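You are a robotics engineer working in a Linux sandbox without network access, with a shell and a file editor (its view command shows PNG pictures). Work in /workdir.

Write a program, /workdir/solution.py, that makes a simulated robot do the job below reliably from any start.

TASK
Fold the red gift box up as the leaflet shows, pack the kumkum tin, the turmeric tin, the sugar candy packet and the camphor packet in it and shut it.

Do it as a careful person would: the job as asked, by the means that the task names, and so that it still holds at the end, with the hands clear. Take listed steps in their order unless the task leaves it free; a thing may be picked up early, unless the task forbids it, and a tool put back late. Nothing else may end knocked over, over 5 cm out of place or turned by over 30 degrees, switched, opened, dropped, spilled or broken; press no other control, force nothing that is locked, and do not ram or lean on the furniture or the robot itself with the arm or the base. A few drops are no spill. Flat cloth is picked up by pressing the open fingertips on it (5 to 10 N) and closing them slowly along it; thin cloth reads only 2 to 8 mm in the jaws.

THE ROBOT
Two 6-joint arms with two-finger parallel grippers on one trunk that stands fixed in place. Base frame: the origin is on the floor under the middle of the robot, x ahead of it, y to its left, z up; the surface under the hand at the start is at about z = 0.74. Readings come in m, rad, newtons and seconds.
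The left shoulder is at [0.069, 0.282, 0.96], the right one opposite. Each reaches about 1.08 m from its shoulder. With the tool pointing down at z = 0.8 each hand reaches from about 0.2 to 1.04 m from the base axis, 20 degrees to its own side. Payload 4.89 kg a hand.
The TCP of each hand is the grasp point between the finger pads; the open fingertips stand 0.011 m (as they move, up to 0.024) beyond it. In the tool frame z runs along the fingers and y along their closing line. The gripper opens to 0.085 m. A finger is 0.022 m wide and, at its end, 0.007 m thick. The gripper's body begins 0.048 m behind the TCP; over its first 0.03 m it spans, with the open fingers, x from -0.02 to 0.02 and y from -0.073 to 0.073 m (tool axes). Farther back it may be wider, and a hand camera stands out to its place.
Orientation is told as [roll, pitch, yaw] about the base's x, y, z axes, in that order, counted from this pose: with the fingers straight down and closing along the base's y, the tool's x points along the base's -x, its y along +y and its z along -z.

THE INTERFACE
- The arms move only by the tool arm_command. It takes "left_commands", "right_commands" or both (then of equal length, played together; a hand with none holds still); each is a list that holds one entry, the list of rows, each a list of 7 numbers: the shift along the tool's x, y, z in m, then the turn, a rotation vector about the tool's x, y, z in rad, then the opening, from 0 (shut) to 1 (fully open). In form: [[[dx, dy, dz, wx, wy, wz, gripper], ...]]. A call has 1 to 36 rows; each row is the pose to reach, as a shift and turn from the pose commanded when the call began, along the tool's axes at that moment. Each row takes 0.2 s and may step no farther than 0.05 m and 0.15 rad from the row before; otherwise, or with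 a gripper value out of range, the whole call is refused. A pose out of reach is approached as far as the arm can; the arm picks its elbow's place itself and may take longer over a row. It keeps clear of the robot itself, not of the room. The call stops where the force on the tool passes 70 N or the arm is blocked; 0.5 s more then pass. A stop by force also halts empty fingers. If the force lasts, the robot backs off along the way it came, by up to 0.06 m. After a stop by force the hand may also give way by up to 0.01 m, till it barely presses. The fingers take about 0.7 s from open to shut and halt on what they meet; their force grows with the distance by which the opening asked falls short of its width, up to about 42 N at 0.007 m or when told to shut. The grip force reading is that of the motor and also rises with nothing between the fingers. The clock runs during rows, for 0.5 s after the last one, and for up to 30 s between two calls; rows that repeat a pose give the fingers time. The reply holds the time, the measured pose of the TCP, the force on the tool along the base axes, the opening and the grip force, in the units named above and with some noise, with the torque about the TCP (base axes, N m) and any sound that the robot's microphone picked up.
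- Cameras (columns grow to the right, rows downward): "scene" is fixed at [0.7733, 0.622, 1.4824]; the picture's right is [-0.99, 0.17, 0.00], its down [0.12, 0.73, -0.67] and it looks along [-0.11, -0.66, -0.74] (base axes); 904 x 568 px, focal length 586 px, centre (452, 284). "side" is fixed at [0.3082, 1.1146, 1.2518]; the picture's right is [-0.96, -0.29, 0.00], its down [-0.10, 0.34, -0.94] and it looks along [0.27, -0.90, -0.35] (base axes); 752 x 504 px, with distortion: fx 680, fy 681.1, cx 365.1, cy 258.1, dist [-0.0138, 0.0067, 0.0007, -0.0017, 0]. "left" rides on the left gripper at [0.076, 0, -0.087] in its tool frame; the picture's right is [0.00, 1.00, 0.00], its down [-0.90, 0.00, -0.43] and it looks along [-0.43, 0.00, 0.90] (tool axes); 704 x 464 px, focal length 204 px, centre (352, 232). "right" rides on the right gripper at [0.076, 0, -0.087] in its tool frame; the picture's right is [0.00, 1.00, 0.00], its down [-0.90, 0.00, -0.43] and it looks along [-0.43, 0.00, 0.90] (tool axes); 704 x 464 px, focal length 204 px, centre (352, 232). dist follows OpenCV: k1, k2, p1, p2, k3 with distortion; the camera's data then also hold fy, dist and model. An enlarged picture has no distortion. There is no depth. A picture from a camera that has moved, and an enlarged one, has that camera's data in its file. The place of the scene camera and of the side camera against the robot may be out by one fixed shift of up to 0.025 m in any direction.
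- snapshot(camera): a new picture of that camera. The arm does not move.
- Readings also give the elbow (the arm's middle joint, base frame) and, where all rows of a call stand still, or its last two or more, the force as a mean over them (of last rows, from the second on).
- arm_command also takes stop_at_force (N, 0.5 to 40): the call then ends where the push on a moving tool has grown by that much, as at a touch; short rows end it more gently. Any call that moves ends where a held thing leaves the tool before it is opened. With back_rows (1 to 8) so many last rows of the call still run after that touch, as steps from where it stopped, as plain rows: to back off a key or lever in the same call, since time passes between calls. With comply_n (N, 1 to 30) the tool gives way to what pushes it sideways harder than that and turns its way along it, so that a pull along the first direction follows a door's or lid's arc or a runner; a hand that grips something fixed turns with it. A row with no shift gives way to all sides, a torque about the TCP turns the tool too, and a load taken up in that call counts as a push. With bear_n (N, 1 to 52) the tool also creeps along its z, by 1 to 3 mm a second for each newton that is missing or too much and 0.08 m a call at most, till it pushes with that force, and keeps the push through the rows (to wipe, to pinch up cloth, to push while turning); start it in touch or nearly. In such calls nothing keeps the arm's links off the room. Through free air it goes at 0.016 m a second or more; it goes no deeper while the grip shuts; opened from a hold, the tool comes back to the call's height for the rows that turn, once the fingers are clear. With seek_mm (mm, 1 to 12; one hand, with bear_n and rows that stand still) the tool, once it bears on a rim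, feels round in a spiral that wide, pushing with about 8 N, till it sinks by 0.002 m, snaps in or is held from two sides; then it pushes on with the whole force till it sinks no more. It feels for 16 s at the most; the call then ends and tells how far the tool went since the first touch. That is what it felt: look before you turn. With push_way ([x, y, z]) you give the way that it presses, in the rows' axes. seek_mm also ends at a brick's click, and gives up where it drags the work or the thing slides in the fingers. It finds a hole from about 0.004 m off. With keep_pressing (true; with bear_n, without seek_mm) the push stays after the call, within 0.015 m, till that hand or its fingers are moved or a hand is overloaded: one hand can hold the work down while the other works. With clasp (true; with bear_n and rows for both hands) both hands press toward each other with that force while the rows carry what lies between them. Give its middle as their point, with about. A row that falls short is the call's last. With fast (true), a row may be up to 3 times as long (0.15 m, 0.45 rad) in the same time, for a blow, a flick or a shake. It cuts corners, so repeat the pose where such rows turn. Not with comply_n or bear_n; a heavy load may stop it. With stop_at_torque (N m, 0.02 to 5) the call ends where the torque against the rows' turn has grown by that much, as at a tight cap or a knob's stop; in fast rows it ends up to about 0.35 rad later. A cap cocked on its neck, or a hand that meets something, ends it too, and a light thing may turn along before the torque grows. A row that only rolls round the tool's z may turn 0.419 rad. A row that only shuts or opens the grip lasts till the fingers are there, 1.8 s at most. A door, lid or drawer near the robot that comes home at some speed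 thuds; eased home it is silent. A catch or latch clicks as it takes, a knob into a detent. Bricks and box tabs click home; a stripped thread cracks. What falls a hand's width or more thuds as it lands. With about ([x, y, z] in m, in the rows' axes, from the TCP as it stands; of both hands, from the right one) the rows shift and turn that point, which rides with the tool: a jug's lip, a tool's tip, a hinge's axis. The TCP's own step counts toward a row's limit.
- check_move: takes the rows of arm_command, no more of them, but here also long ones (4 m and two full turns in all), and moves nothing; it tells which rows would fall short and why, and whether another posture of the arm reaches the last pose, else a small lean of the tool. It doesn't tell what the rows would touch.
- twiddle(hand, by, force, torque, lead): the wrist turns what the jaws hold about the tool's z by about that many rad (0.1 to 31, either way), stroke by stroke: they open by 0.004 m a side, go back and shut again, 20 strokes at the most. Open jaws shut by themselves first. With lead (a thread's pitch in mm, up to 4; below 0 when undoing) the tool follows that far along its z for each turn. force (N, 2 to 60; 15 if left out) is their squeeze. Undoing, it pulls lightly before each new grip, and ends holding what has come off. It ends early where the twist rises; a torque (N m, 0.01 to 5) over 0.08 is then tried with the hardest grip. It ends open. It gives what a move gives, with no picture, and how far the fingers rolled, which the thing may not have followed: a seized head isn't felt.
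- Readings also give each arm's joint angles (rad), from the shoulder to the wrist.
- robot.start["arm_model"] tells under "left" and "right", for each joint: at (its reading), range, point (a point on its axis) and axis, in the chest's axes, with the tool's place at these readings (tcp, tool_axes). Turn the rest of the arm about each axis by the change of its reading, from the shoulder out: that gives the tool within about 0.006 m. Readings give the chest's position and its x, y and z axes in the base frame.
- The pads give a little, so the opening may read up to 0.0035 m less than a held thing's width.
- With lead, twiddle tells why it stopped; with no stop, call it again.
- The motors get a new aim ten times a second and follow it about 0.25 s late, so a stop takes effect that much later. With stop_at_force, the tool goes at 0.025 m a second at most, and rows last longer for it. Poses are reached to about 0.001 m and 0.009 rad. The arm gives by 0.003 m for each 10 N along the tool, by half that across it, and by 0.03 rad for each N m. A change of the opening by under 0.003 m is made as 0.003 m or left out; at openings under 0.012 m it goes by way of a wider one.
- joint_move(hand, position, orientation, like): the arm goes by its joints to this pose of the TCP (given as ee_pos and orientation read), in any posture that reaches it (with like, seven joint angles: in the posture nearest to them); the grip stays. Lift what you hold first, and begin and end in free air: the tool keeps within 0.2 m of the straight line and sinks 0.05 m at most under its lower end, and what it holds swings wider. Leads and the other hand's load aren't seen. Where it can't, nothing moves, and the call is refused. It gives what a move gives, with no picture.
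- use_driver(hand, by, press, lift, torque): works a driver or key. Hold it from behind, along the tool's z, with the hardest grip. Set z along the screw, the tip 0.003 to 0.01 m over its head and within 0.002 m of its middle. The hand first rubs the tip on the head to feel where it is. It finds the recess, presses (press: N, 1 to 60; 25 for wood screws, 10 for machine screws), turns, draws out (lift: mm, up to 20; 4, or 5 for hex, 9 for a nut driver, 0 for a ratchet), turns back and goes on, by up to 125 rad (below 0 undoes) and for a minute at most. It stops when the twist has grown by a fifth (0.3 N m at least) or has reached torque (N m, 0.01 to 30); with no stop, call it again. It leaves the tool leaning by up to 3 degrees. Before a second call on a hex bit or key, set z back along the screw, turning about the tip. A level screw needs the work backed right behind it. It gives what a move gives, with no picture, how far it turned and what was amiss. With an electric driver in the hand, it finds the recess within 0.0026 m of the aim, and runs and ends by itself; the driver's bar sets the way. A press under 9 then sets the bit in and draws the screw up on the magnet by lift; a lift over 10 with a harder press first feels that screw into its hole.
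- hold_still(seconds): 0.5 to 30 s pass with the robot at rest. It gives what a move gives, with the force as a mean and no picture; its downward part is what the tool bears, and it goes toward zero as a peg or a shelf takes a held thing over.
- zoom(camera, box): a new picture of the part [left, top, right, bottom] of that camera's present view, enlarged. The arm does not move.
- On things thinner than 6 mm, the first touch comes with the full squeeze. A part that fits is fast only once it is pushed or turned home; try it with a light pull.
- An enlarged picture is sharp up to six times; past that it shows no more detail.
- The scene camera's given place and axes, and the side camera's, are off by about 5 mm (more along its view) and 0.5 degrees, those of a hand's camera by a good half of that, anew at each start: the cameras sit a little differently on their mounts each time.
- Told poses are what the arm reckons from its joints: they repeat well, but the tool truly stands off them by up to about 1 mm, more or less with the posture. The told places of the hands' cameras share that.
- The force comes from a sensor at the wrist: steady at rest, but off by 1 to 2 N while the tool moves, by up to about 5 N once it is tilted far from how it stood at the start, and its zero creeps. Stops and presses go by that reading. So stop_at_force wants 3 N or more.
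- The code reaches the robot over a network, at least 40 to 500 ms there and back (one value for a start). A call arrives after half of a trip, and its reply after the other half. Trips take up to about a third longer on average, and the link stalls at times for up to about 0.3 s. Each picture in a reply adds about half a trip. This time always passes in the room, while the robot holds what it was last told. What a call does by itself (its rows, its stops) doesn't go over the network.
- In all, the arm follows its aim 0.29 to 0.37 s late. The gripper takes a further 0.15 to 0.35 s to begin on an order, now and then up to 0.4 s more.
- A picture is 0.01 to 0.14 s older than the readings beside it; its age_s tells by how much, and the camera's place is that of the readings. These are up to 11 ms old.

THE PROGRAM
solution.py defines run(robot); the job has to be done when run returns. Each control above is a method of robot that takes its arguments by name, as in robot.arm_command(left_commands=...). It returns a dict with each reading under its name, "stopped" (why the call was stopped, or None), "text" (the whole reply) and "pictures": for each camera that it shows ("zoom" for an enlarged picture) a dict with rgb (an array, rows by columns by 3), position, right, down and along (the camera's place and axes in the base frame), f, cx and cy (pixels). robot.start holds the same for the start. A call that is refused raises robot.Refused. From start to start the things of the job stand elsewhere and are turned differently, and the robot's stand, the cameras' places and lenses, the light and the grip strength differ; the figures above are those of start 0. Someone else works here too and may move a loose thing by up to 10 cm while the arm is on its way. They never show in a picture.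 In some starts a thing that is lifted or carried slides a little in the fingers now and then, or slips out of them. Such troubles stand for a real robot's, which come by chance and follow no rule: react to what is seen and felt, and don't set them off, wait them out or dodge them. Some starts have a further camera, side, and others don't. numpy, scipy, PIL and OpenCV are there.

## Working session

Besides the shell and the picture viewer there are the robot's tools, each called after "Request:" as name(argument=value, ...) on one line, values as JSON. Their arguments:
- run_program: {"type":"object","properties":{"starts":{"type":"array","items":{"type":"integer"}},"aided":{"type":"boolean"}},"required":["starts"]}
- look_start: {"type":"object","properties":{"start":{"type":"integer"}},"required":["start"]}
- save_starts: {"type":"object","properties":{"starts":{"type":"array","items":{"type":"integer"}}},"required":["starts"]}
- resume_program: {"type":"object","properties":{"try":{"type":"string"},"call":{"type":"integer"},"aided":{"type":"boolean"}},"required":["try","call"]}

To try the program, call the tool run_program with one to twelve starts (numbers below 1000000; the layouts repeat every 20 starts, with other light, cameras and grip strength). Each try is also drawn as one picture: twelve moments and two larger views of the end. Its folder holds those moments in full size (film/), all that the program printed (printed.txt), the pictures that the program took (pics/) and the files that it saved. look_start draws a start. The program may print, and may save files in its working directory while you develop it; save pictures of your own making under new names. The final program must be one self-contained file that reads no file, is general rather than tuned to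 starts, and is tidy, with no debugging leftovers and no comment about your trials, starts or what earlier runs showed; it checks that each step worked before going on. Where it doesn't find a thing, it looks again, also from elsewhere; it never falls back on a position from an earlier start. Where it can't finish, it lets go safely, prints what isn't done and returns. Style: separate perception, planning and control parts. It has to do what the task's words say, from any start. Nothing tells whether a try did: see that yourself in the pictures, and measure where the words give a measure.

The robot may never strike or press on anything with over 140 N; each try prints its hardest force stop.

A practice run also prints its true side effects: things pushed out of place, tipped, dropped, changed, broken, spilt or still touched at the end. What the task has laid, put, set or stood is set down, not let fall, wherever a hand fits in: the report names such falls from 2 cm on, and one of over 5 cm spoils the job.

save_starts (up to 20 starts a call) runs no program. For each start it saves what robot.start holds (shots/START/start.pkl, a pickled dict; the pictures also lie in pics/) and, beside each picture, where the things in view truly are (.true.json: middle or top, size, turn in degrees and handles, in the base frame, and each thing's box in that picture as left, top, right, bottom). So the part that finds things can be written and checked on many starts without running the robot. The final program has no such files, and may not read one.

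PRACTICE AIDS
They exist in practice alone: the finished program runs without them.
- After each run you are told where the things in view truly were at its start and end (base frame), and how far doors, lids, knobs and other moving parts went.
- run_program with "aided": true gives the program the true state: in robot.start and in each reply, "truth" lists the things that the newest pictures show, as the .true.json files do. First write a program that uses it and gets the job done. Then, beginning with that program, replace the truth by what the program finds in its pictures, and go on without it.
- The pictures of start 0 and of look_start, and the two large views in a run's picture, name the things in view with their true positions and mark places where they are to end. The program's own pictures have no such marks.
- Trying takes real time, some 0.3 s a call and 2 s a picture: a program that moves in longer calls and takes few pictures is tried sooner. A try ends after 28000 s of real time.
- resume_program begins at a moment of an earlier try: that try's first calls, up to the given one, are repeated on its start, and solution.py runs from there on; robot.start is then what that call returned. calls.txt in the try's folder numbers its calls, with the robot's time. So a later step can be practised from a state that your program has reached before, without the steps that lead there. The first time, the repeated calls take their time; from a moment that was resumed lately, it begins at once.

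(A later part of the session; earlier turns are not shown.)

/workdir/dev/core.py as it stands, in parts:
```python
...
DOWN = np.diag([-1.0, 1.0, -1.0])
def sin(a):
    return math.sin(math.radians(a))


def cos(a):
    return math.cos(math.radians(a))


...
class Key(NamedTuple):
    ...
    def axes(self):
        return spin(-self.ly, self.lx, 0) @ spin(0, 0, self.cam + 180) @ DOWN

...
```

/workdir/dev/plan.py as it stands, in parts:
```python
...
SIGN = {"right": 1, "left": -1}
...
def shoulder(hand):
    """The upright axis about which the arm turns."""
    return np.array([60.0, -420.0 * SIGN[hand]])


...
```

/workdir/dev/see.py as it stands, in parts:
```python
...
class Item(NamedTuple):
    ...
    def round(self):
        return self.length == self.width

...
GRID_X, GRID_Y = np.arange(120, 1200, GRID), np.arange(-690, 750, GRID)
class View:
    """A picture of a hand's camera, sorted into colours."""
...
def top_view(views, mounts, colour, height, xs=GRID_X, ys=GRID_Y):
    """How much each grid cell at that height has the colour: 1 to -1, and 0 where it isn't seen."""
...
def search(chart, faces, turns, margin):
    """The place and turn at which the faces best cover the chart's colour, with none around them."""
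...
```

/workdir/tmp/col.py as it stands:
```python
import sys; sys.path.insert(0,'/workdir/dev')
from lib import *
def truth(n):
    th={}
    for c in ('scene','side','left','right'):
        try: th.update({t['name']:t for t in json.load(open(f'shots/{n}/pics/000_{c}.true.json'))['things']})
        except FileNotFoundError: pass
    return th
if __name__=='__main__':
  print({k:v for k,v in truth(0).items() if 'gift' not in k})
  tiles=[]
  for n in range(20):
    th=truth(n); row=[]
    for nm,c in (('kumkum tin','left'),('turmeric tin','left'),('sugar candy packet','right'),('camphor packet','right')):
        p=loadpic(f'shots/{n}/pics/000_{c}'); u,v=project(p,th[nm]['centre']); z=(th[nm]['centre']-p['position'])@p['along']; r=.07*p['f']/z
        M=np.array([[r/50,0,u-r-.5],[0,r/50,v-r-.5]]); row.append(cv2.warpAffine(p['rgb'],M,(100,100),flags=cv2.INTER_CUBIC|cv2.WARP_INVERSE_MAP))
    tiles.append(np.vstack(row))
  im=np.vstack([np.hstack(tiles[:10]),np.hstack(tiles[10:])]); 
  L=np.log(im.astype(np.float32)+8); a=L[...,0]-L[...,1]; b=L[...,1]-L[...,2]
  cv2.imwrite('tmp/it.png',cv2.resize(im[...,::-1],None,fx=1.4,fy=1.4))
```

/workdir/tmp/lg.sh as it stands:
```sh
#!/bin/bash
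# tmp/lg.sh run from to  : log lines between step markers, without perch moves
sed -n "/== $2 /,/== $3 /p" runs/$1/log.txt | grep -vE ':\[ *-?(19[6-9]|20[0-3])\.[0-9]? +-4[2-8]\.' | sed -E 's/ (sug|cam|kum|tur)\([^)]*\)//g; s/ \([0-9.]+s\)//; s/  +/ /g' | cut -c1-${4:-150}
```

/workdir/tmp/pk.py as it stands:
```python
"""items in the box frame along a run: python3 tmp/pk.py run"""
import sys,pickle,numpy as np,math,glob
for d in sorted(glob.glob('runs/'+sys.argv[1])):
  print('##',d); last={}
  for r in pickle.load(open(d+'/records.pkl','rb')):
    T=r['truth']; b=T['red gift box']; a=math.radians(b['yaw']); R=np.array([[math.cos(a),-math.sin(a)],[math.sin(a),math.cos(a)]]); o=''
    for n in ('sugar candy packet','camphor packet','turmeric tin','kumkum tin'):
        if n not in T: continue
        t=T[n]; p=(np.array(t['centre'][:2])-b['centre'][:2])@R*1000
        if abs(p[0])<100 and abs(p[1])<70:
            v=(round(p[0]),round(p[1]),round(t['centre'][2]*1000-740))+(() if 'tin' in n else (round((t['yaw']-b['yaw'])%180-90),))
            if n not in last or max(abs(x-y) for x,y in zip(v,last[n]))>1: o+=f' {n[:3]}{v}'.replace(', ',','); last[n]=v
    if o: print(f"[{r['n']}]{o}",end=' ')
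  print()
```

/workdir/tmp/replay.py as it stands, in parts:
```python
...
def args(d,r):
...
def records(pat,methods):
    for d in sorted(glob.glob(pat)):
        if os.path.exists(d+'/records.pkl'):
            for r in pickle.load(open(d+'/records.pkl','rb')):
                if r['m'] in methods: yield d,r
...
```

```bash
cd /workdir; for s in 1 4 5 6 8 9 19; do echo == $s; tail -n 12 runs/048_start$s/printed.txt | cut -c1-300; done; ls runs/048_start1
```

```text
== 1
Trying to lay the blank out: stopped in row 8 (left hand): the held thing left the tool; the commanded pose is now the measured one.
DONE {} [('sug', [55, -3], 15, 0), ('cam', [-62, -2], 14, 0), ('kum', [-7, -22], 15, 0), ('tur', [-6, 25], 15, 0)]
== 4
Trying to lay the blank out: stopped in row 26 (right hand): the force on the tool passed its limit at 70 N (the readings are from after the stop); the commanded pose is now the measured one.
Trying to fold the right wing: the right wing stands at 4 degrees.
DONE {'li': 95.0, 'lt': 84.2, 'ri': 86.8} [('sug', [56, -1], 15, 0), ('cam', [-61, -1], 14, 0), ('kum', [-4, -23], 15, 0), ('tur', [-6, 25], 15, 0)]
== 5
Trying to lay the blank out: stopped in row 3 (left hand): the force on the tool passed its limit at 70 N (the readings are from after the stop); the commanded pose is now the measured one.
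Trying to pack the kumkum tin: stopped in row 12 (left hand): the held thing left the tool; the commanded pose is now the measured one.
Trying to shut the lid: the lid stands at 40 degrees.
DONE {'tuck': 100.2, 'rt': 86.2, 'lid': 73.9, 'ri': 93.0} [('sug', [56, -7], 15, 0), ('cam', [-63, -2], 14, 0), ('kum', [-7, -30], 15, 0), ('tur', [0, 16], 15, 0)]
== 6
Trying to fold the flap: the flap stands at 124 degrees.
Trying to shut the lid: the lid stands at 53 degrees.
Trying to shut the lid: the lid stands at 55 degrees.
Trying to shut the lid: the lid stands at 54 degrees.
Trying to shut the lid: the lid stands at 54 degrees.
FAILED 16 shut the lid
== 8
Trying to fold the right wing: the right wing stands at 2 degrees.
Trying to fold the right wing: the right wing stands at 2 degrees.
Trying to fold the right wing: right hand out of reach, approached as far as the arm can: row 6 (row 6: the arm would meet the robot's body; short by 0.009 m and 0.105 rad).
Trying to fold the right wing: right hand out of reach, approached as far as the arm can: row 6 (row 6: the arm would meet the robot's body; short by 0.009 m and 0.105 rad).
FAILED 14 fold the right wing
== 9
Trying to fold the right wing: the right wing stands at 0 degrees.
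Trying to fold the right wing: the right wing stands at 2 degrees.
Trying to fold the right wing: right hand out of reach, approached as far as the arm can: row 5 (row 5: the arm would meet the robot's body; short by 0.01 m and 0.105 rad).
Trying to fold the right wing: right hand out of reach, approached as far as the arm can: row 5 (row 5: the arm would meet the robot's body; short by 0.01 m and 0.105 rad).
FAILED 14 fold the right wing
== 19
Trying to shut the lid: the lid stands at 75 degrees.
Trying to shut the lid: the lid stands at 73 degrees.
Trying to shut the lid: the lid stands at 73 degrees.
DONE {'ri': 86.7, 'rt': 92.6, 'tuck': 101.3, 'lid': 73.8} [('sug', [57, -18], 15, 0), ('cam', [-65, -6], 14, 0), ('kum', [-4, -34], 15, 0), ('tur', [7, 8], 15, 0)]
calls.txt
film
film.png
log.txt
pics
printed.txt
records.pkl
saves.json
solution.py
texts.txt
```

```bash
cd /workdir; grep -E "^\s+\[(9[6-9]|10[0-9]|11[0-9])\]" runs/048_start8/log.txt | cut -c1-170; echo; grep -E "^\s+\[(9[6-9]|10[0-4])\]" runs/048_start6/log.txt | cut -c1-170;  grep -E "^\s+\[(7[4-9]|8[0-1])\]" runs/048_start9/log.txt | cut -c1-170; grep -A14 "^--- 113 " runs/048_start8/texts.txt | grep -E "right_(ee|or|joint|elbow)"; grep -A14 "^--- 114 " runs/048_start8/texts.txt | grep -E "right_(ee|or|joint|elbow)"
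```

```text
  [97] move 198s r:[198.9 119.8  91.1] e1.3 F[-0.3  0.1  0.1] w0.0/14 red(568,-1,742,-89,0) rbe=-35 lbe=-35 lid=0 b=95
  [98] move 201s l:[-199.8  -44.4  169.6] e0.7 F[-0.  -0.5 -0.2] w0.0/15 
  [99] move 204s l:[-200.1  -44.5  169.5] e0.7 F[-0.1 -0.2 -0.3] w0.0/15 r:[199.4 -44.5 170.2] e0.8 F[ 0.2 -0.2 -0.2] w0.0/15 
  [101] box 0.78 lr err [ 1.2 -1.5] 0.7 b=93(95) lid=3(0) f=97(80) (0.1s)
  [102] move 208s l:[-47.6  -5.   99. ] e1.1 F[-0.1  0.6 -0.1] w0.0/15 red(570,-5,741,-90,0) b=92
  [103] move 210s r:[200.8 -45.  170.2] e0.8 F[-0.4  0.3  0.1] w0.0/15 
  [104] box 0.76 r err [ 0.8 -1.5] 0.5 f=96(80) b=91(92) lid=2(0) (0.0s)
  [105] move 212s l:[-47.7  -4.8   9.9] e1.1 F[-0.5  0.2  0.6] w0.0/15 
  [106] move 214s l:[-48.3  -5.    1.3] e6.8 F[-1.1 -2.6 14.4] w0.0/11 
  [108] move 219s r:[ 118.1 -116.5   17.5] e0.7 F[-1.  -0.4  1.5] w0.0/15 
  [109] move 220s r:[121.6 -59.1  16.7] e0.6 F[-0.8 -1.2  1.5] w0.0/15 f=85 rfe=20
  [110] move 223s r:[ 60.8 -30.1  16.5] e1.1 F[0.1 0.5 2.1] w0.0/15 rfe=155
  [111] wait 225s r:[ 60.8 -30.   16.6] e1.2 F[-0.3  0.4  2.4] w0.0/15 
  [112] move 228s r:[174.4 -27.6  29.1] e1.5 F[-1.   0.   1.8] w0.0/15 rfe=86
  [116] move 235s r:[118.2 114.8  16.6] e1.3 F[-0.6 -0.3  1.7] w0.0/15 red(571,-5,741,-90,0) 
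  [117] move 237s r:[120.8  60.1  17.5] e1.0 F[-0.6  0.3  1.3] w0.0/15 rbe=18
  [118] move 240s r:[60.2 31.4 17.7] e0.7 F[ 0.1 -0.4  0.9] w0.0/15 rbe=154 b=88
  [119] wait 242s r:[60.1 31.6 17.8] e0.8 F[ 0.1 -0.4  1. ] w0.0/15 

  [96] move 180s r:[ 116.9 -117.    18.1] e1.8 F[4.3 2.  0.6] w0.0/18 red(568,-2,741,-91,0) 
  [97] move 182s r:[121.7 -59.7  17.1] e0.4 F[4.2 2.  0.8] w0.0/18 rfe=20 f=86
  [98] move 185s r:[ 60.9 -30.7  17.1] e0.5 F[5.8 3.1 1.8] w0.0/17 rfe=156
  [99] wait 187s r:[ 60.7 -30.8  17.2] e0.4 F[5.8 2.9 1.4] w0.0/18 
  [100] move 188s r:[175.4 -28.9  30.2] e0.5 F[4.3 2.4 1. ] w0.0/18 rfe=85
  [102] move 192s r:[117.7 115.1  16.6] e1.0 F[4.3 2.3 0.7] w0.0/18 
  [103] move 194s r:[121.3  59.7  17.6] e0.6 F[3.6 3.  0.7] w0.0/18 rbe=18
  [104] move 196s r:[60.1 31.6 17.3] e0.5 F[ 4.4  1.3 -0.2] w0.0/17 b=86 rbe=155
  [74] move 109s l:[-9.4 15.1  0.9] e6.4 F[-1.1 -4.2 17.8] w0.0/25 red(467,-1,741,-89,0) 
  [75] move 112s r:[  25.2 -118.8   11. ] e1.3 F[ 0.4 -0.5  0.3] w0.0/24 
  [76] move 114s r:[  24.8 -108.2  -18.7] e0.8 F[ 0.2 -0.4  0.2] w0.0/24 
  [77] move 119s r:[ 24.5 -25.8  32. ] e1.1 F[-0.4 -5.9  1.9] w0.0/24 red(469,-1,741,-88,0) rfe=-1 f=135 lfe=-1
  [79] move 125s r:[ 24.3 -13.8  19.4] e7.2 F[ 3.4 -5.5 19.5] w0.0/24 red(472,-1,741,-88,0) rfe=-63 f=157 lfe=-63
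  [80] wait 129s r:[ 24.2 -13.6  19.1] e6.9 F[ 3.5 -5.2 19.8] w0.0/24 rfe=-68 f=158 lfe=-68
  [81] move 132s r:[ 24.2 -82.2  98.6] e1.8 F[-0.  -0.1 -0.1] w0.0/24 rfe=-36 f=92 lfe=-36
right_ee_pos: [0.5777, -0.2064, 0.7955]
right_orientation: [0.96, 0.001, 0.054]
right_ee_pos: [0.5864, -0.1947, 0.7963]
right_orientation: [0.96, 0.003, 0.052]
```

```bash
cd /workdir; python3 - <<'E'
import cv2,numpy as np
ims=[]
for n in range(20):
    im=cv2.imread(f'shots/{n}/pics/000_scene.png'); im=cv2.resize(im,(380,240),interpolation=cv2.INTER_AREA); cv2.putText(im,str(n),(5,20),0,.7,(0,255,255),2); ims.append(im)
cv2.imwrite('tmp/all20.png',np.vstack([np.hstack(ims[i:i+4]) for i in range(0,20,4)]))
E
python3 tmp/t8.py | cut -c1-170; cat tmp/replay.py
```

```text
[(325, 0), (375, 0), (425, 0), (475, 0), (525, -110)]
chk [False, False, True]
0 d=123 s(69,-334) c(116,-210) k(124,358) t(349,337) turn 39 turn 84 0.0s
1 d=-61 s(364,-398) c(186,-415) k(139,101) t(224,193) turn -61 0.0s
2 d=17 s(157,-348) c(230,-213) k(81,320) t(384,155) turn 17 0.0s
3 d=21 s(88,-407) c(279,-226) k(237,276) t(443,48) turn 21 0.0s
4 d=60 s(80,-306) c(201,-343) k(114,202) t(310,310) turn 60 0.0s
5 d=83 s(73,-395) c(155,-441) k(233,222) t(81,198) turn 83 0.0s
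6 d=-24 s(84,-338) c(231,-316) k(166,237) t(242,255) turn -24 0.0s
7 d=45 s(148,-383) c(249,-425) k(361,232) t(283,360) turn 45 0.0s
8 d=15 s(284,-269) c(328,-172) k(354,307) t(175,378) turn 15 0.0s
9 d=148 s(86,-217) c(368,-274) k(152,471) t(404,201) turn 64 turn 84 0.0s
10 d=62 s(238,-246) c(109,-184) k(274,295) t(164,334) turn 62 0.0s
11 d=135 s(295,-304) c(204,-323) k(142,316) t(226,373) turn 51 turn 84 0.0s
12 d=-154 s(354,-391) c(128,-370) k(436,236) t(158,284) turn -70 turn -84 0.0s
13 d=71 s(397,-313) c(413,-204) k(150,274) t(247,322) turn 71 0.0s
14 d=-110 s(72,-241) c(313,-197) k(186,290) t(302,315) turn -26 turn -84 0.0s
15 d=-36 s(221,-355) c(68,-177) k(84,298) t(306,327) turn -36 0.0s
16 d=102 s(312,-401) c(169,-453) k(262,105) t(174,275) turn 18 turn 84 0.0s
17 d=-1 s(428,-463) c(447,-252) k(189,182) t(332,99) turn -1 0.0s
18 d=-14 s(214,-440) c(131,-415) k(82,240) t(229,233) turn -14 0.0s
19 d=-8 s(104,-378) c(295,-213) k(69,258) t(368,180) turn -8 0.0s
"""replay recorded Eyes calls: python3 tmp/replay.py 'runs/046*' method[,method] [-v]"""
import sys,time,glob,pickle,json,os
for f in ('core','see','plan'): exec(open(f'/workdir/dev/{f}.py').read())
np.set_printoptions(precision=1,suppress=True,linewidth=200)
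SH = {'front': 'f', 'back': 'b', 'lid': 'lid', 'flap': 'tuck'}
for _s in ('left', 'right'):
    for _k, _v in {'front ear': 'fe', 'back ear': 'be', 'outer': 'o', 'top': 't', 'inner': 'i', 'wing': 'w'}.items(): SH[f'{_s} {_k}'] = _s[0] + _v
IT={i.name:i for i in ITEMS}; _idx={}
def picture(d,tag):
    if d not in _idx: _idx[d]=[(f,json.load(open(f))) for f in sorted(glob.glob(d+'/pics/*.json')) if 'true' not in f]
    c=[(f,j) for f,j in _idx[d] if abs(j['f']-tag[1])<.5 and np.abs(np.array(j['position'])-tag[3]).max()<3e-4]
    for f,j in c:
        rgb=cv2.imread(f[:-4]+'png')[...,::-1]
        if int(rgb[::16,::16].sum())==tag[4]: return {**j,'rgb':np.ascontiguousarray(rgb),'file':f}
    raise KeyError(tag)
def args(d,r):
    out=[]
    for k,x in r['a']:
        if k=='views':
            V=[]
            for t in x: p=picture(d,t); v=View(t[0],p); v.rgb=p['rgb']; v.file=p['file']; V.append(v)
            out.append(V)
        else: out.append(IT[x] if k=='item' else {IT[n]:s for n,s in x.items()} if k=='packed' else x)
    return out
def overlay(v,faces,st,k=1.5):
    im=cv2.resize(v.rgb[...,::-1],None,fx=k,fy=k,interpolation=cv2.INTER_CUBIC)
    for f in faces(st,v.place).values(): cv2.polylines(im,[np.int32((v.project(f,st)*k+(k-1)/2)*16)],True,(255,255,0),1,cv2.LINE_AA,4)
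    return im
def records(pat,methods):
    for d in sorted(glob.glob(pat)):
        if os.path.exists(d+'/records.pkl'):
            for r in pickle.load(open(d+'/records.pkl','rb')):
                if r['m'] in methods: yield d,r
def tstate(t): return {'x':t['centre'][0]*1000,'y':t['centre'][1]*1000,'yaw':t['yaw']}
def judge(d,r):
    a=args(d,r); E=Eyes(None); E.mounts=r['mounts']; E.share=0; t0=time.time(); o=getattr(E,r['m'])(*a); dt=time.time()-t0
    tag=f"{d[5:]}[{r['n']}] {r['m']} {E.share:.2f}"
    if r['m']=='table_edge': return 0,f'{tag} {o}'
    name=a[0].name if isinstance(a[0],Item) else 'red gift box'
    if not o: return 99,f'{tag} {name[:3]} None'
    if name not in r['truth']: return 0,f'{tag} {name[:3]} {o}'
    t=tstate(r['truth'][name]); b=Frame(*tstate(r['truth']['red gift box']).values()); e=b.local(place_of(o))-b.local(place_of(t))
    dy=0 if name.endswith('tin') else wrap(o['yaw']-t['yaw'],180); bad=max(np.abs(e).max(),abs(dy)*(2 if name[0]=='r' else .5)); s=''
    if r['m']=='box':
        for n in (a[2] if len(a)>2 else ()): s+=f" {SH[n]}={o[n]:.0f}({r['ang'].get(SH[n],0):.0f})"; bad=max(bad,abs(o[n]-r['ang'].get(SH[n],0))/4)
        s=' '+''.join(v.hand[0] for v in a[1-1])+s
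    return bad,f'{tag} {name[:3]} {e} {dy:.1f}{s} {dt:.1f}s'
if __name__=='__main__':
    from multiprocessing import Pool
    lim=float(sys.argv[3]) if len(sys.argv)>3 else 2.5; cv2.setNumThreads(1)
    R=list(records(sys.argv[1],sys.argv[2].split(',')))
    if len(sys.argv)>4: R=[(d,r) for d,r in R if eval(sys.argv[4])]
    with Pool(2) as p: res=p.starmap(judge,R)
    for bad,s in res:
        if bad>=lim: print(s)
    b=np.array([x[0] for x in res]); print(len(b),'cases; error quantiles',np.quantile(b,[.5,.9,.99]),'none',(b==99).sum())
```

View /workdir/tmp/all20.png

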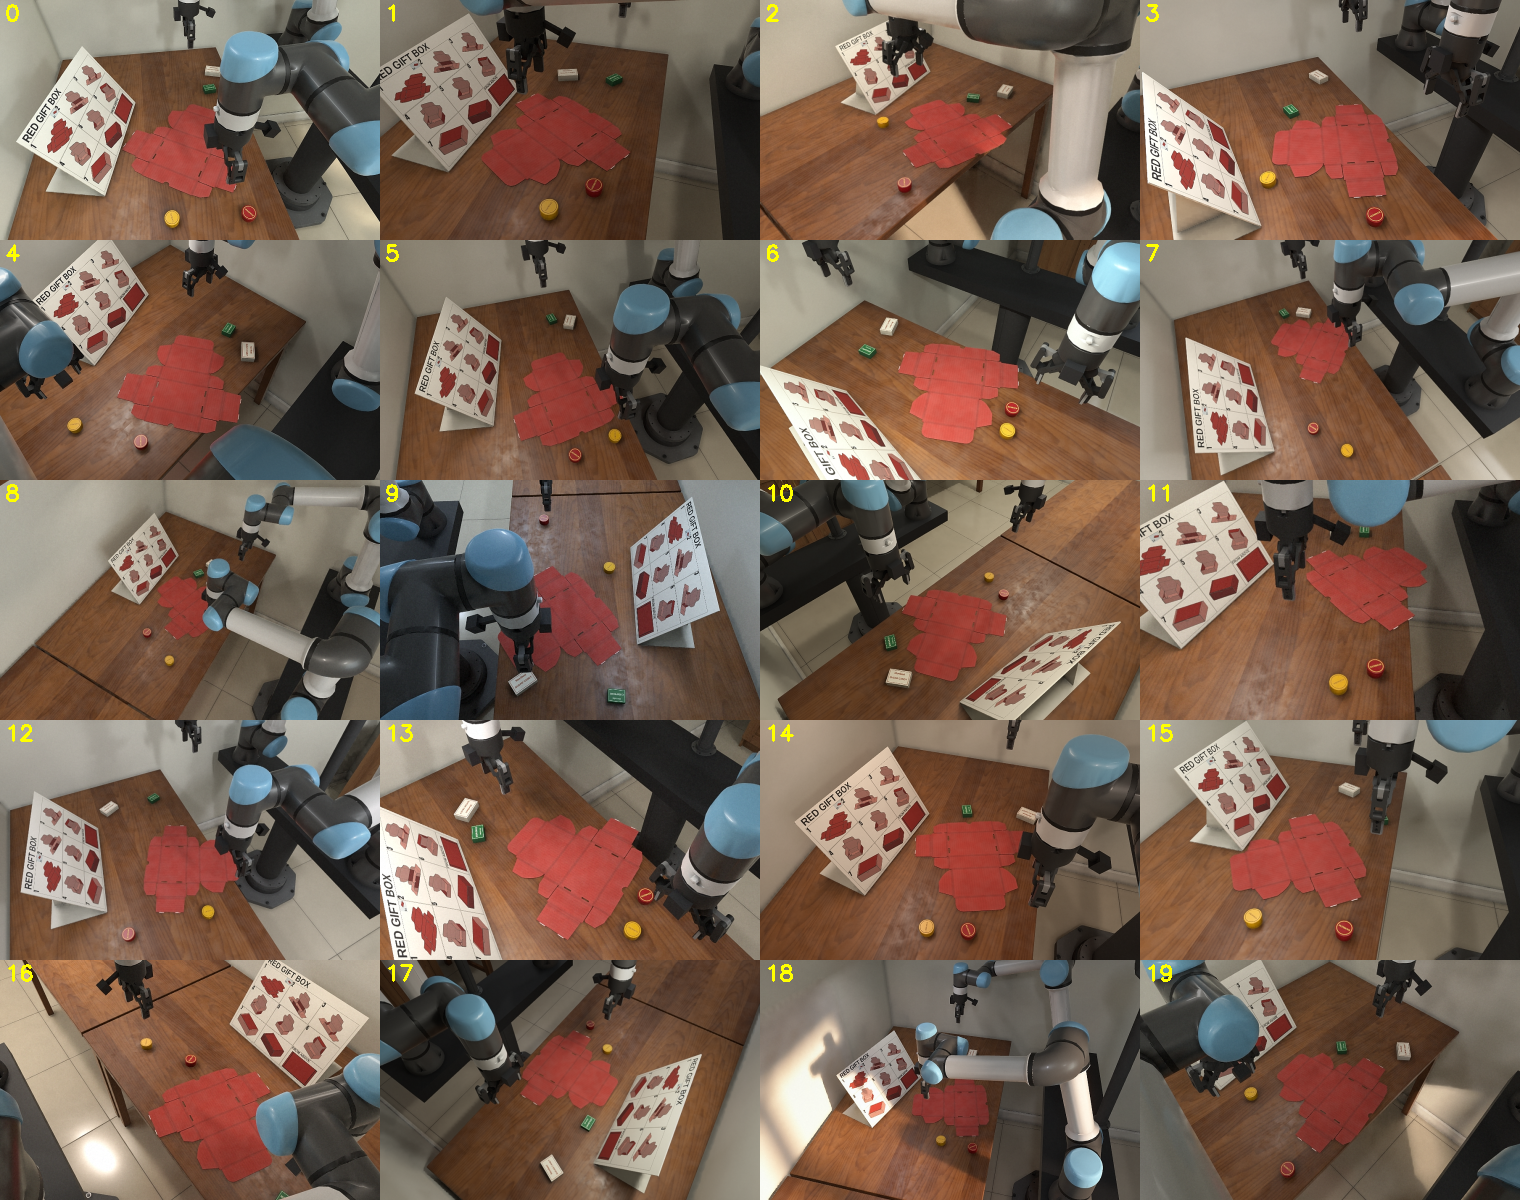

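```bash
cd /workdir; cat > tmp/wall.py <<'E'
import sys; sys.path.insert(0,'/workdir/tmp')
from replay import *
edges=[425,325,425,475,327,475,475,375,475,375,475,325,525,325,475,475,425,325,375,425]
def end(views,mounts,edge):
    wood=top_view(views,mounts,'wood',0)[(GRID_X>edge+20)&(GRID_X<edge+420)][:,GRID_Y<-400].T
    step=np.where(wood[4:]*wood[:-4]!=0,wood[4:]-wood[:-4],0).sum(1)
    i=step.argmax(); return GRID_Y[i+2],round(float(step[i]))
for d,r in records('runs/04[678]*',['table_edge']):
    a=args(d,r); n=int(d.split('start')[1]); print(d,end(a[0],r['mounts'],edges[n]))
for n in range(20):
    S=pickle.load(open(f'shots/{n}/start.pkl','rb'))
    o=[]
    for cam in ('right','scene'):
        try: o.append(end([View('right',S['pictures'][cam])],{},edges[n]))
        except Exception as e: o.append(str(e)[:30])
    print(n,o)
E
python3 tmp/wall.py 2>&1 | tail -45; python3 - <<'E'
import pickle
S=pickle.load(open('/workdir/shots/0/start.pkl','rb'))
for j in S['arm_model']['right']['joints'] if 'joints' in S['arm_model']['right'] else [S['arm_model']['right']]: print(j)
E
```

```text
runs/047_start1 (np.float64(-408.0), 4)
runs/047_start12 (np.float64(-612.0), 175)
runs/047_start19 (np.float64(-657.0), 126)
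runs/047_start2 (np.float64(-561.0), 103)
runs/047_start3 (np.float64(-606.0), 172)
runs/047_start4 (np.float64(-606.0), 180)
runs/047_start7 (np.float64(-660.0), 165)
runs/047_start9 (np.float64(-558.0), 192)
runs/048_start1 (np.float64(-408.0), 4)
runs/048_start12 (np.float64(-612.0), 177)
runs/048_start19 (np.float64(-657.0), 126)
runs/048_start4 (np.float64(-606.0), 180)
runs/048_start5 (np.float64(-663.0), 147)
runs/048_start6 (np.float64(-561.0), 161)
runs/048_start8 (np.float64(-564.0), 147)
runs/048_start9 (np.float64(-558.0), 192)
0 [(np.float64(-561.0), 196), (np.float64(-543.0), 130)]
1 [(np.float64(-555.0), 4), (np.float64(-408.0), 13)]
2 [(np.float64(-558.0), 86), (np.float64(-582.0), 105)]
3 [(np.float64(-600.0), 201), (np.float64(-594.0), 157)]
4 [(np.float64(-597.0), 171), (np.float64(-624.0), 175)]
5 [(np.float64(-663.0), 162), (np.float64(-657.0), 139)]
6 [(np.float64(-561.0), 157), (np.float64(-561.0), 163)]
7 [(np.float64(-654.0), 160), (np.float64(-672.0), 138)]
8 [(np.float64(-573.0), 154), (np.float64(-555.0), 87)]
9 [(np.float64(-555.0), 202), (np.float64(-684.0), 0)]
10 [(np.float64(-567.0), 145), (np.float64(-564.0), 10)]
11 [(np.float64(-606.0), 107), (np.float64(-603.0), 14)]
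12 [(np.float64(-603.0), 166), (np.float64(-615.0), 181)]
13 [(np.float64(-558.0), 157), (np.float64(-561.0), 67)]
14 [(np.float64(-612.0), 148), (np.float64(-621.0), 103)]
15 [(np.float64(-609.0), 161), (np.float64(-606.0), 44)]
16 [(np.float64(-426.0), 5), (np.float64(-426.0), 21)]
17 [(np.float64(-432.0), 4), (np.float64(-432.0), 4)]
18 [(np.float64(-669.0), 167), (np.float64(-639.0), 159)]
19 [(np.float64(-654.0), 143), (np.float64(-669.0), 109)]
{'at': [0.06074, 0.27751, 0.0, 1.67901, 1.95774, 1.5708, 0.06004], 'range': [[-2.96706, 2.96706], [-1.65806, 1.95477], [0.0, 0.0], [0.03491, 2.86234], [-1.15192, 4.76475], [-2.96706, 2.96706], [-3.05433, 3.05433]], 'point': [[0.06, -0.42, 0.0], [0.0516, -0.2823, 0.0], [0.0516, -0.2823, 0.0], [0.1758, -0.4059, 0.4087], [0.5383, -0.3839, 0.2612], [0.5306, -0.2571, 0.2612], [0.6305, -0.251, 0.1614]], 'axis': [[0.0, 0.0, 1.0], [-0.0608, 0.9982, 0.0], [0.0, 0.0, 0.0], [-0.0608, 0.9982, 0.0], [0.0608, -0.9982, 0.0], [-0.9982, -0.0608, -0.0011], [0.0011, 0.0001, -1.0]], 'slides': [False, False, False, False, False, False, False], 'tcp': [0.6307, -0.251, 0.0193], 'tool_axes': [[-1.0, -0.0007, -0.0011], [-0.0007, 1.0, 0.0001], [0.0011, 0.0001, -1.0]]}
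```

```bash
cd /workdir; cat > tmp/w1.py <<'E'
import sys,glob,re,json
for f in ('core','see','plan'): exec(open(f'/workdir/dev/{f}.py').read())
END={0:-560,2:-560,6:-560,8:-560,9:-560,10:-560,13:-560,3:-610,4:-610,11:-610,12:-610,14:-610,15:-610,5:-660,7:-660,18:-660,19:-660,1:-710,16:-710,17:-710}
def w1(tcp,axes,hand='right'):
    tool=axes[:,2]; wrist=tcp-242*tool-[*shoulder(hand),960]
    heading = math.degrees(math.atan2(wrist[1], wrist[0]) - SIGN[hand] * math.asin(134 / max(np.hypot(*wrist[:2]), 134)))
    ahead, aside = np.array([cos(heading), sin(heading), 0]), np.array([-sin(heading), cos(heading), 0])
    link = np.cross(tool, aside); wrist -= 100 * link / np.linalg.norm(link)
    return wrist-134*aside+[*shoulder(hand),960]
for f in sorted(glob.glob(sys.argv[1]+'/texts.txt')):
    n=int(re.search(r'start(\d+)',f).group(1))%20; best=[]
    for blk in open(f).read().split('--- ')[1:]:
        m=re.search(r'right_ee_pos: (.*)',blk)
        if not m: continue
        tcp=1000*np.array(json.loads(m.group(1))); R=Rotation.from_euler('xyz',json.loads(re.search(r'right_orientation: (.*)',blk).group(1))).as_matrix()@DOWN
        best.append((round(w1(tcp,R)[1]-END[n]),int(blk.split()[0]),'B' if 'blocked' in blk else ''))
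    print(f[5:-10],END[n],sorted(best)[:7], 'maxB',max([b[0] for b in best if b[2]],default=None))
E
python3 tmp/w1.py 'runs/04[78]*'
```

```text
047_start1 -710 [(211, 133, ''), (211, 138, ''), (249, 135, ''), (252, 134, ''), (253, 130, ''), (257, 129, ''), (266, 7, '')] maxB None
047_start12 -610 [(179, 4, ''), (224, 43, ''), (224, 46, ''), (261, 1, ''), (261, 72, ''), (261, 75, ''), (262, 76, '')] maxB None
047_start19 -660 [(158, 112, ''), (159, 117, ''), (197, 114, ''), (199, 113, ''), (200, 109, ''), (205, 108, ''), (228, 4, '')] maxB None
047_start2 -560 [(45, 101, 'B'), (60, 100, ''), (61, 106, ''), (73, 31, ''), (80, 28, ''), (80, 29, ''), (80, 30, '')] maxB 45
047_start3 -610 [(107, 111, ''), (108, 116, ''), (142, 42, ''), (145, 39, ''), (145, 40, ''), (145, 41, ''), (146, 113, '')] maxB None
047_start4 -610 [(179, 4, ''), (210, 21, ''), (210, 24, ''), (210, 25, ''), (210, 26, ''), (210, 27, ''), (260, 1, '')] maxB None
047_start7 -660 [(87, 53, ''), (88, 50, ''), (88, 51, ''), (88, 52, ''), (125, 43, ''), (125, 46, ''), (125, 47, '')] maxB None
047_start9 -560 [(46, 143, 'B'), (60, 142, ''), (61, 148, ''), (86, 31, ''), (90, 28, ''), (90, 29, ''), (90, 30, '')] maxB 46
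048_start1 -710 [(167, 249, ''), (167, 252, ''), (167, 253, ''), (167, 254, ''), (168, 255, ''), (183, 219, ''), (183, 220, '')] maxB None
048_start12 -610 [(42, 122, 'B'), (42, 123, 'B'), (42, 125, 'B'), (42, 142, 'B'), (42, 143, 'B'), (42, 144, 'B'), (42, 150, 'B')] maxB 52
048_start19 -660 [(158, 111, ''), (160, 116, ''), (177, 301, ''), (178, 302, ''), (178, 303, ''), (197, 113, ''), (198, 112, '')] maxB None
048_start4 -610 [(110, 122, ''), (113, 127, ''), (129, 314, ''), (130, 315, ''), (141, 331, ''), (141, 334, ''), (141, 335, '')] maxB None
048_start5 -660 [(121, 209, ''), (121, 214, ''), (121, 215, ''), (122, 212, ''), (122, 213, ''), (156, 137, ''), (156, 142, '')] maxB None
048_start6 -560 [(46, 101, 'B'), (56, 100, ''), (57, 106, ''), (66, 202, ''), (66, 205, ''), (66, 206, ''), (66, 207, '')] maxB 46
048_start8 -560 [(44, 42, ''), (44, 107, 'B'), (46, 113, 'B'), (46, 115, 'B'), (53, 112, ''), (54, 120, ''), (55, 114, 'B')] maxB 55
048_start9 -560 [(46, 133, 'B'), (60, 132, ''), (62, 138, ''), (80, 333, ''), (80, 334, ''), (86, 31, ''), (90, 28, '')] maxB 46
```

```bash
cd /workdir; for s in 1 5 6; do echo "#### $s"; tmp/lg.sh 048_start$s 16 99 160 | head -22; done
```

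```text
#### 1
== 16 shut the lid (call 374)
 [375] move 747s l:[-87. -9.1 99.6] e1.2 F[-1.9 0.8 -1.6] w70.1/0 
 [377] box 0.80 r err [-1.1 -1. ] -0.6 f=91(90) b=90(90) lid=1(2)
 [378] move 752s l:[-86.8 -8.5 68.6] e0.7 F[-1.8 -0.2 -0.9] w70.1/0 
 [379] move 753s l:[-86.6 -7.5 59.8] e7.4 F[-1. -1.5 16.1] w71.5/6 
 [380] move 757s r:[-24.1 44. 205.8] e1.9 F[ 1.6 -2. -1.7] w48.8/0 
 [381] move 764s r:[-25.2 -33.1 72.1] e1.8 F[-0.7 -0.6 5.1] w39.7/4 lid=72 tuck=102
 [382] move 768s r:[-25.7 -36.5 56.5] e1.0 F[-0.7 1.3 1.9] w41.9/1 lid=91 tuck=89 f=89
 [383] wait 771s r:[-25.7 -36.5 56.4] e0.9 F[-0.5 1.1 1.6] w41.9/1 
 [384] move 773s r:[-24.9 -35.6 119.6] e0.6 F[-1.1 1.2 0.2] w41.6/0 b=91
 [389] box 0.91 lr err [-1.2 -0.1] -0.6 lid=90(91) tuck=90(89) f=90(89) b=90(91)
#### 5
== 16 shut the lid (call 384)
 [385] move 686s l:[-87.4 -6.5 99.6] e1.6 F[ 0. 0.2 -0.7] w69.9/0 
 [387] box 0.78 r err [-1.9 -1.2] -0.3 f=91(90) b=89(90) lid=1(2)
 [388] move 690s l:[-88. -6.4 69. ] e1.8 F[ 0.9 -0.2 -0.4] w69.9/0 
 [389] move 691s l:[-86.2 -6.2 60.3] e8.0 F[ 0.1 -0.4 19.5] w72.0/8 
 [390] move 695s r:[-24.9 42.1 204.2] e0.9 F[-0.4 2.8 0.2] w48.4/0 
 [391] move 703s r:[-25. -30.4 79.5] e9.4 F[ 2.8 3.1 16.2] w43.9/17 tuck=105 lid=63
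 [393] move 708s r:[-22.3 -30.7 86.5] e31.1 F[19.3 -2.5 64.6] w49.1/25 red(538,-12,741,-104,0) f=84 tuck=87 lid=70
 [394] wait 712s r:[-22.6 -30.2 86.3] e31.0 F[18.9 -1.7 64.1] w49.1/25 red(539,-11,741,-104,0) 
 [396] move 715s r:[-24.9 -36.4 120.2] e0.4 F[ 0.4 -0.1 0.2] w41.6/0 red(539,-13,741,-106,0) f=89 tuck=66 lid=51
 [400] box 0.83 lr err [-0.4 -0.9] 0.1 lid=40(42) tuck=61(58) f=91(89) b=91(90)
SETBACK the lid stands at 40 degrees
 [401] move 726s l:[-216.2 -73.6 240. ] e0.2 F[ 1. -0.3 -0.3] w0.0/30 b=90
 [403] move 730s r:[173.2 14.5 240.1] e0.3 F[-0.4 0.3 -0.4] w0.0/30 
 [407] box 0.79 lr err [-0.3 -0.3] -0.0 lid=41(42) tuck=58(58) f=90(89) b=91(90)
 [408] move 737s l:[-86.5 -7.6 100.3] e0.7 F[ 0.7 0. -0.6] w69.7/0 
 [410] box 0.77 r err [-1. -0.2] 0.1 f=91(89) b=91(90) lid=41(42)
 [411] move 740s l:[-86.4 -7.2 69.3] e1.1 F[ 1.3 -0.3 -0.2] w69.7/0 
 [412] move 741s l:[-87. -6.9 60.4] e7.9 F[ 1.5 -0.8 19.4] w71.5/7 
 [413] move 745s r:[-24.9 -29.7 170. ] e0.9 F[ 0.6 -0.3 0.2] w48.4/0 
 [414] move 751s r:[-25.1 -33. 72.2] e1.9 F[ 1.7 -4.5 3.2] w40.0/4 tuck=100 lid=74 b=89
 [415] move 754s r:[-24.9 -25.7 76.6] e23.1 F[ 8.2 18.1 39. ] w44.7/19 red(545,-30,742,-101,0) tuck=100 lid=75
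#### 6
== 16 shut the lid (call 322)
 [323] move 595s l:[-86.8 -7.7 99.5] e0.6 F[ 0.2 -1.7 0.6] w69.5/0 
 [325] box 0.92 r err [-0.8 -0.7] -0.5 f=91(90) b=87(89) lid=3(1)
 [326] move 598s l:[-87.2 -7.6 69.3] e0.5 F[ 0.1 -1.3 0.4] w69.5/0 
 [327] move 600s l:[-86.6 -7.3 59.9] e7.5 F[ 2.1 -2.9 19.4] w73.3/7 
 [328] move 604s r:[-24.9 41.3 205.7] e1.4 F[ 0.6 -0.3 1.5] w48.6/0 
 [329] move 611s r:[-24.9 -33.8 77.3] e7.1 F[ 3.2 -9. 13.8] w62.7/22 red(567,-2,741,-89,0) tuck=78 lid=67
 [330] move 615s r:[-24.5 -40.4 58.1] e4.9 F[ 5.2 -15.9 8.3] w54.7/22 red(575,-2,741,-88,0) tuck=7 lid=92
 [331] wait 619s r:[-24.5 -40.4 58.2] e4.9 F[ 5.2 -16.4 8.7] w54.0/22 red(576,-1,741,-88,0) 
 [333] move 623s r:[-24.5 -36.3 120.3] e0.6 F[-0.4 0.6 -0.7] w41.4/0 red(581,-4,741,-89,0) tuck=25 lid=58
 [337] box 0.85 lr err [ 0.9 -0.4] 0.5 lid=53(58) tuck=24(25) f=91(90) b=90(90)
SETBACK the lid stands at 53 degrees
 [338] move 634s l:[-218.1 -54.7 240.6] e0.6 F[ 0.4 -0.1 -0.1] w0.0/18 lid=53
 [340] move 637s r:[180.6 -76.1 240.1] e0.6 F[-0.3 0.4 -0.6] w0.0/18 
 [344] box 0.90 lr err [ 1.1 -0.1] 0.6 lid=51(53) tuck=26(25) f=91(90) b=91(90)
 [345] move 644s l:[-87.8 -8.2 100. ] e0.9 F[ 0.8 -0.4 0.5] w69.5/0 
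 [347] box 0.85 r err [ 0.8 -1. ] 0.3 f=91(90) b=91(90) lid=51(53)
 [348] move 647s l:[-87.1 -8.4 68.6] e0.6 F[ 1.1 -1.4 0. ] w69.5/0 
 [349] move 649s l:[-86.8 -7.1 60.2] e7.7 F[-0. -4. 17.9] w72.6/7 
 [350] move 653s r:[-25.3 -42.8 155.5] e1.7 F[-0.4 -0.4 0. ] w48.6/0 
 [351] move 658s r:[-24.6 -32.3 71.7] e1.4 F[1.5 0. 3.8] w39.1/0 red(588,-18,741,-87,0) lw=89 tuck=28 lid=87 b=91
 [352] move 661s r:[-24.9 -34.3 60.6] e4.9 F[-0.4 -0.3 9.4] w43.7/2 tuck=23
```

```bash
cd /workdir; sed -n '/== 9 /,/== 13 /p' runs/048_start19/log.txt | grep -vE ':\[ *-?(19[6-9]|20[0-3])\.[0-9]? +-4[2-8]\.' | sed -E 's/ \([0-9.]+s\)//; s/  +/ /g' | cut -c1-150 | head -70; python3 tmp/pk.py '048_start19' | head -40
```

```text
== 9 pack the sugar candy packet (call 174)
 [178] box 0.90 lr err [-1.4 1.8] 0.6 f=90(90) b=89(91) lid=3(0)
 [179] move 408s r:[371. 2.6 105.1] e1.3 F[-0.4 0.2 0.4] w63.6/0 
 [181] item 1.00 sug err [ 2.8 -0.3] -0
 [182] move 411s r:[374.1 0.6 38.2] e1.0 F[0.5 0.9 0.8] w63.6/0 
 [183] move 413s r:[374.1 0.9 10.8] e0.6 F[0.6 0.6 0.5] w63.6/0 
 [184] move 415s r:[374.2 1.3 10.4] e0.8 F[0.3 0.5 0. ] w48.0/27 sug(530,-376,753,-49,0) 
 [185] move 418s r:[374.1 0.7 45.5] e0.8 F[-0. 0.2 -0.9] w48.0/26 sug(530,-376,788,-49,0) 
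 [186] move 422s r:[25.8 -1.1 83.3] e1.0 F[ 0.4 0.1 -0.7] w48.0/27 sug(524,-30,825,0,0) 
 [187] move 426s r:[26.1 -2.2 12.9] e0.5 F[ 0.5 -0.1 1.4] w48.0/26 sug(522,-30,755,1,0) 
 [188] move 428s r:[26.1 -2.7 12.6] e0.8 F[-0.1 0. 0.8] w51.2/0 
 [189] move 430s r:[ 25.9 -21.8 97.5] e0.3 F[ 0. 0.3 -0.4] w51.2/0 
 [192] box 0.89 lr err [-1.6 1.4] 0.6 f=91(90) b=89(91) lid=2(0)
 [194] packed 0.66 sug err [2.8 1.8] -0
 [195] move 439s l:[-87.4 -17.8 100.3] e0.6 F[-0.3 -0.1 0.4] w49.9/0 
 [197] box 0.92 r err [-0.8 1. ] 0.4 f=90(90) b=89(91) lid=2(0)
 [198] move 442s l:[-87.9 -18.1 69.3] e1.0 F[-0.4 -0.2 0.9] w49.9/0 
 [199] move 444s l:[-86.8 -16.8 61.6] e9.2 F[-2. -3.4 24. ] w51.6/5 
 [200] move 447s r:[-6.4 -6.8 35.6] e0.6 F[ 0.3 -0. 0.3] w0.0/34 red(526,-5,741,-90,0) sug(523,-30,755,1,0) 
 [201] move 451s r:[27.4 -1.8 14.8] e0.2 F[-0.8 0.2 -0.5] w0.0/34 sug(523,-60,755,1,0) 
 [202] move 452s r:[ 18.9 -20. 94.2] e0.9 F[ 0.5 0.3 -1. ] w0.0/34 
 [206] box 0.88 lr err [-2.2 0.9] 0.6 f=91(90) b=89(91) lid=2(0)
 [208] packed 0.85 sug err [2.6 2. ] -0
== 10 pack the camphor packet (call 208)
 [211] box 0.86 lr err [-2.1 1.1] 0.6 f=90(90) b=89(91) lid=3(0)
 [212] move 468s r:[328. 226.4 104.2] e1.9 F[ 0.1 -0.3 -0.4] w54.4/0 
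 [214] item 1.00 cam err [ 3.5 -0.1] 1
 [215] move 471s r:[327.9 226.7 38.9] e0.6 F[0.2 0.6 0.4] w54.4/0 
 [216] move 473s r:[328.1 227. 11.3] e0.7 F[0.2 1.1 0.7] w54.4/0 
 [217] move 476s r:[327.9 226.7 10.9] e0.5 F[0.1 0.5 0.2] w37.6/25 cam(754,-327,752,142,0) 
 [218] move 478s r:[328.1 226.7 46.4] e0.8 F[ 0.2 0.2 -0.8] w37.6/25 cam(754,-327,787,142,0) 
 [219] move 483s r:[-30.8 -2.7 81.2] e1.9 F[ 0.7 0.5 -0.5] w37.6/26 cam(521,26,822,-179,0) 
 [220] move 487s r:[-30.8 -1.7 13.5] e0.0 F[-0.2 0.3 0.6] w37.6/25 cam(521,26,754,-179,0) STOP stopped in row 2 (right hand): the force on the to
 [221] move 489s r:[-31. -2.1 13.3] e0.5 F[-0. 0.1 0.3] w41.5/0 red(526,-4,741,-90,0) sug(523,-59,755,0,0) cam(521,28,754,-179,0) 
 [222] move 491s r:[-30.9 -21.4 98.9] e0.4 F[ 0. 0.2 -0.6] w41.5/0 
 [225] box 0.91 lr err [-1.2 0.7] 0.4 f=91(90) b=89(91) lid=3(0)
 [227] packed 0.66 cam err [2. 1.3] 0
 [228] move 500s r:[ 87.5 -17.3 99.9] e0.8 F[-1.4 -0.6 0.3] w49.6/0 
 [230] box 0.90 l err [-1.8 0.1] 0.9 f=90(90) b=89(91) lid=3(0)
 [231] move 504s r:[ 86.9 -18.1 69.5] e0.5 F[-1.4 -0.1 0.6] w49.6/0 
 [232] move 506s r:[ 87.7 -16.4 64.1] e11.7 F[-0.2 -2.5 30.7] w51.2/7 
 [233] move 509s l:[-6.5 -8.9 35.6] e1.0 F[-0.7 -1.2 0.2] w0.0/36 
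 [234] move 512s l:[-37.6 -3.3 14.7] e0.3 F[-0.3 -0.5 -0.2] w0.0/36 cam(521,58,754,-180,0) 
 [235] move 514s l:[-29. -21.4 94.1] e1.0 F[-0.5 -0.4 -0.5] w0.0/36 
 [239] box 0.90 lr err [-1.8 0.9] 0.5 f=91(90) b=89(91) lid=2(0)
 [241] packed 0.69 cam err [1.4 1.6] 0
== 11 pack the turmeric tin (call 241)
 [244] box 0.89 lr err [-2.1 1.1] 0.5 f=91(90) b=89(91) lid=2(0)
 [245] move 529s l:[-330.1 233.2 112.4] e0.6 F[-0.5 -0.8 -0.1] w58.8/0 
 [247] item 0.95 tur err [1.1 0.8] 0
 [248] move 532s l:[-331.4 232.5 45.1] e0.6 F[-0.4 -0.4 0.4] w58.8/0 
 [249] move 534s l:[-331.7 232.8 17.3] e0.4 F[-0.5 -0.1 1. ] w58.8/0 
 [250] move 537s l:[-332. 233.1 16.9] e0.4 F[-0.3 -0.4 0.4] w42.0/22 tur(756,332,753,-132,0) 
 [251] move 539s l:[-331.8 233. 52.3] e0.4 F[-0.6 -0.6 0.1] w42.0/22 tur(756,332,788,-132,0) 
 [252] move 544s l:[-4.1 27.3 88.5] e1.1 F[-0.7 -0.9 -0.5] w42.0/22 tur(553,3,824,-130,0) lid=-2
 [253] move 548s l:[-4.7 27.5 19.9] e1.5 F[-0.3 -0.5 0. ] w42.0/21 tur(553,3,755,-130,0) 
 [254] move 550s l:[-5.2 27.8 18.9] e1.0 F[-0.1 -0.8 0.6] w46.0/0 cam(521,60,754,-178,0) 
 [255] move 552s l:[ -5.4 7.4 103.6] e0.4 F[-0.1 -0.3 -0.1] w46.0/0 
 [258] box 0.89 lr err [-1.6 0.9] 0.5 f=91(90) b=88(90) lid=1(-2)
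 [260] packed 0.62 tur err [1.6 2.3] 0
== 12 pack the kumkum tin (call 260)
 [263] box 0.92 lr err [-1.6 1. ] 0.5 f=90(90) b=89(90) lid=0(-2)
 [264] move 562s l:[-333.1 -27.4 112. ] e0.8 F[-0.1 0.1 0.1] w59.2/0 
 [266] item 0.26 kum err [1.2 1. ] 0
 [267] move 565s l:[-334.2 -26.5 45.3] e0.6 F[-0.3 -0.2 0.7] w59.2/0 
 [268] move 567s l:[-334.6 -26.4 17. ] e0.4 F[-0.4 -0.3 0.6] w59.2/0 
 [269] move 569s l:[-334.3 -25.8 16.7] e1.1 F[-0.4 -0.5 0.2] w42.0/22 kum(496,332,752,-171,0) 
 [270] move 571s l:[-334.2 -26.8 52. ] e0.5 F[-0.6 -0.6 -0.1] w42.0/22 kum(495,332,788,-171,0) 
 [271] move 575s l:[ -4.5 -23.3 89.4] e1.4 F[-1.2 -0.4 0.1] w42.0/21 kum(502,2,825,-156,0) 
 [272] move 579s l:[ -5.2 -21.7 19.7] e1.3 F[-0.8 -0.4 1.9] w42.0/22 kum(503,3,755,-155,0) 
## runs/048_start19
[192] sug(25,-3,15,1) [206] sug(54,-3,15,1) [225] cam(-32,-5,14,1) [239] cam(-63,-5,14,0) [258] cam(-64,-5,14,2) tur(-7,27,15) [277] kum(-7,-23,15) [282] cam(-64,-4,14,0) [338] sug(57,-5,15,-1) tur(-3,23,15) kum(-6,-25,15) [360] sug(57,-11,15,1) kum(-7,-22,15) [382] sug(57,-17,15,0) tur(0,17,15) kum(-6,-25,15) [404] cam(-65,-6,14,1) tur(7,8,15) kum(-4,-34,15) 
```

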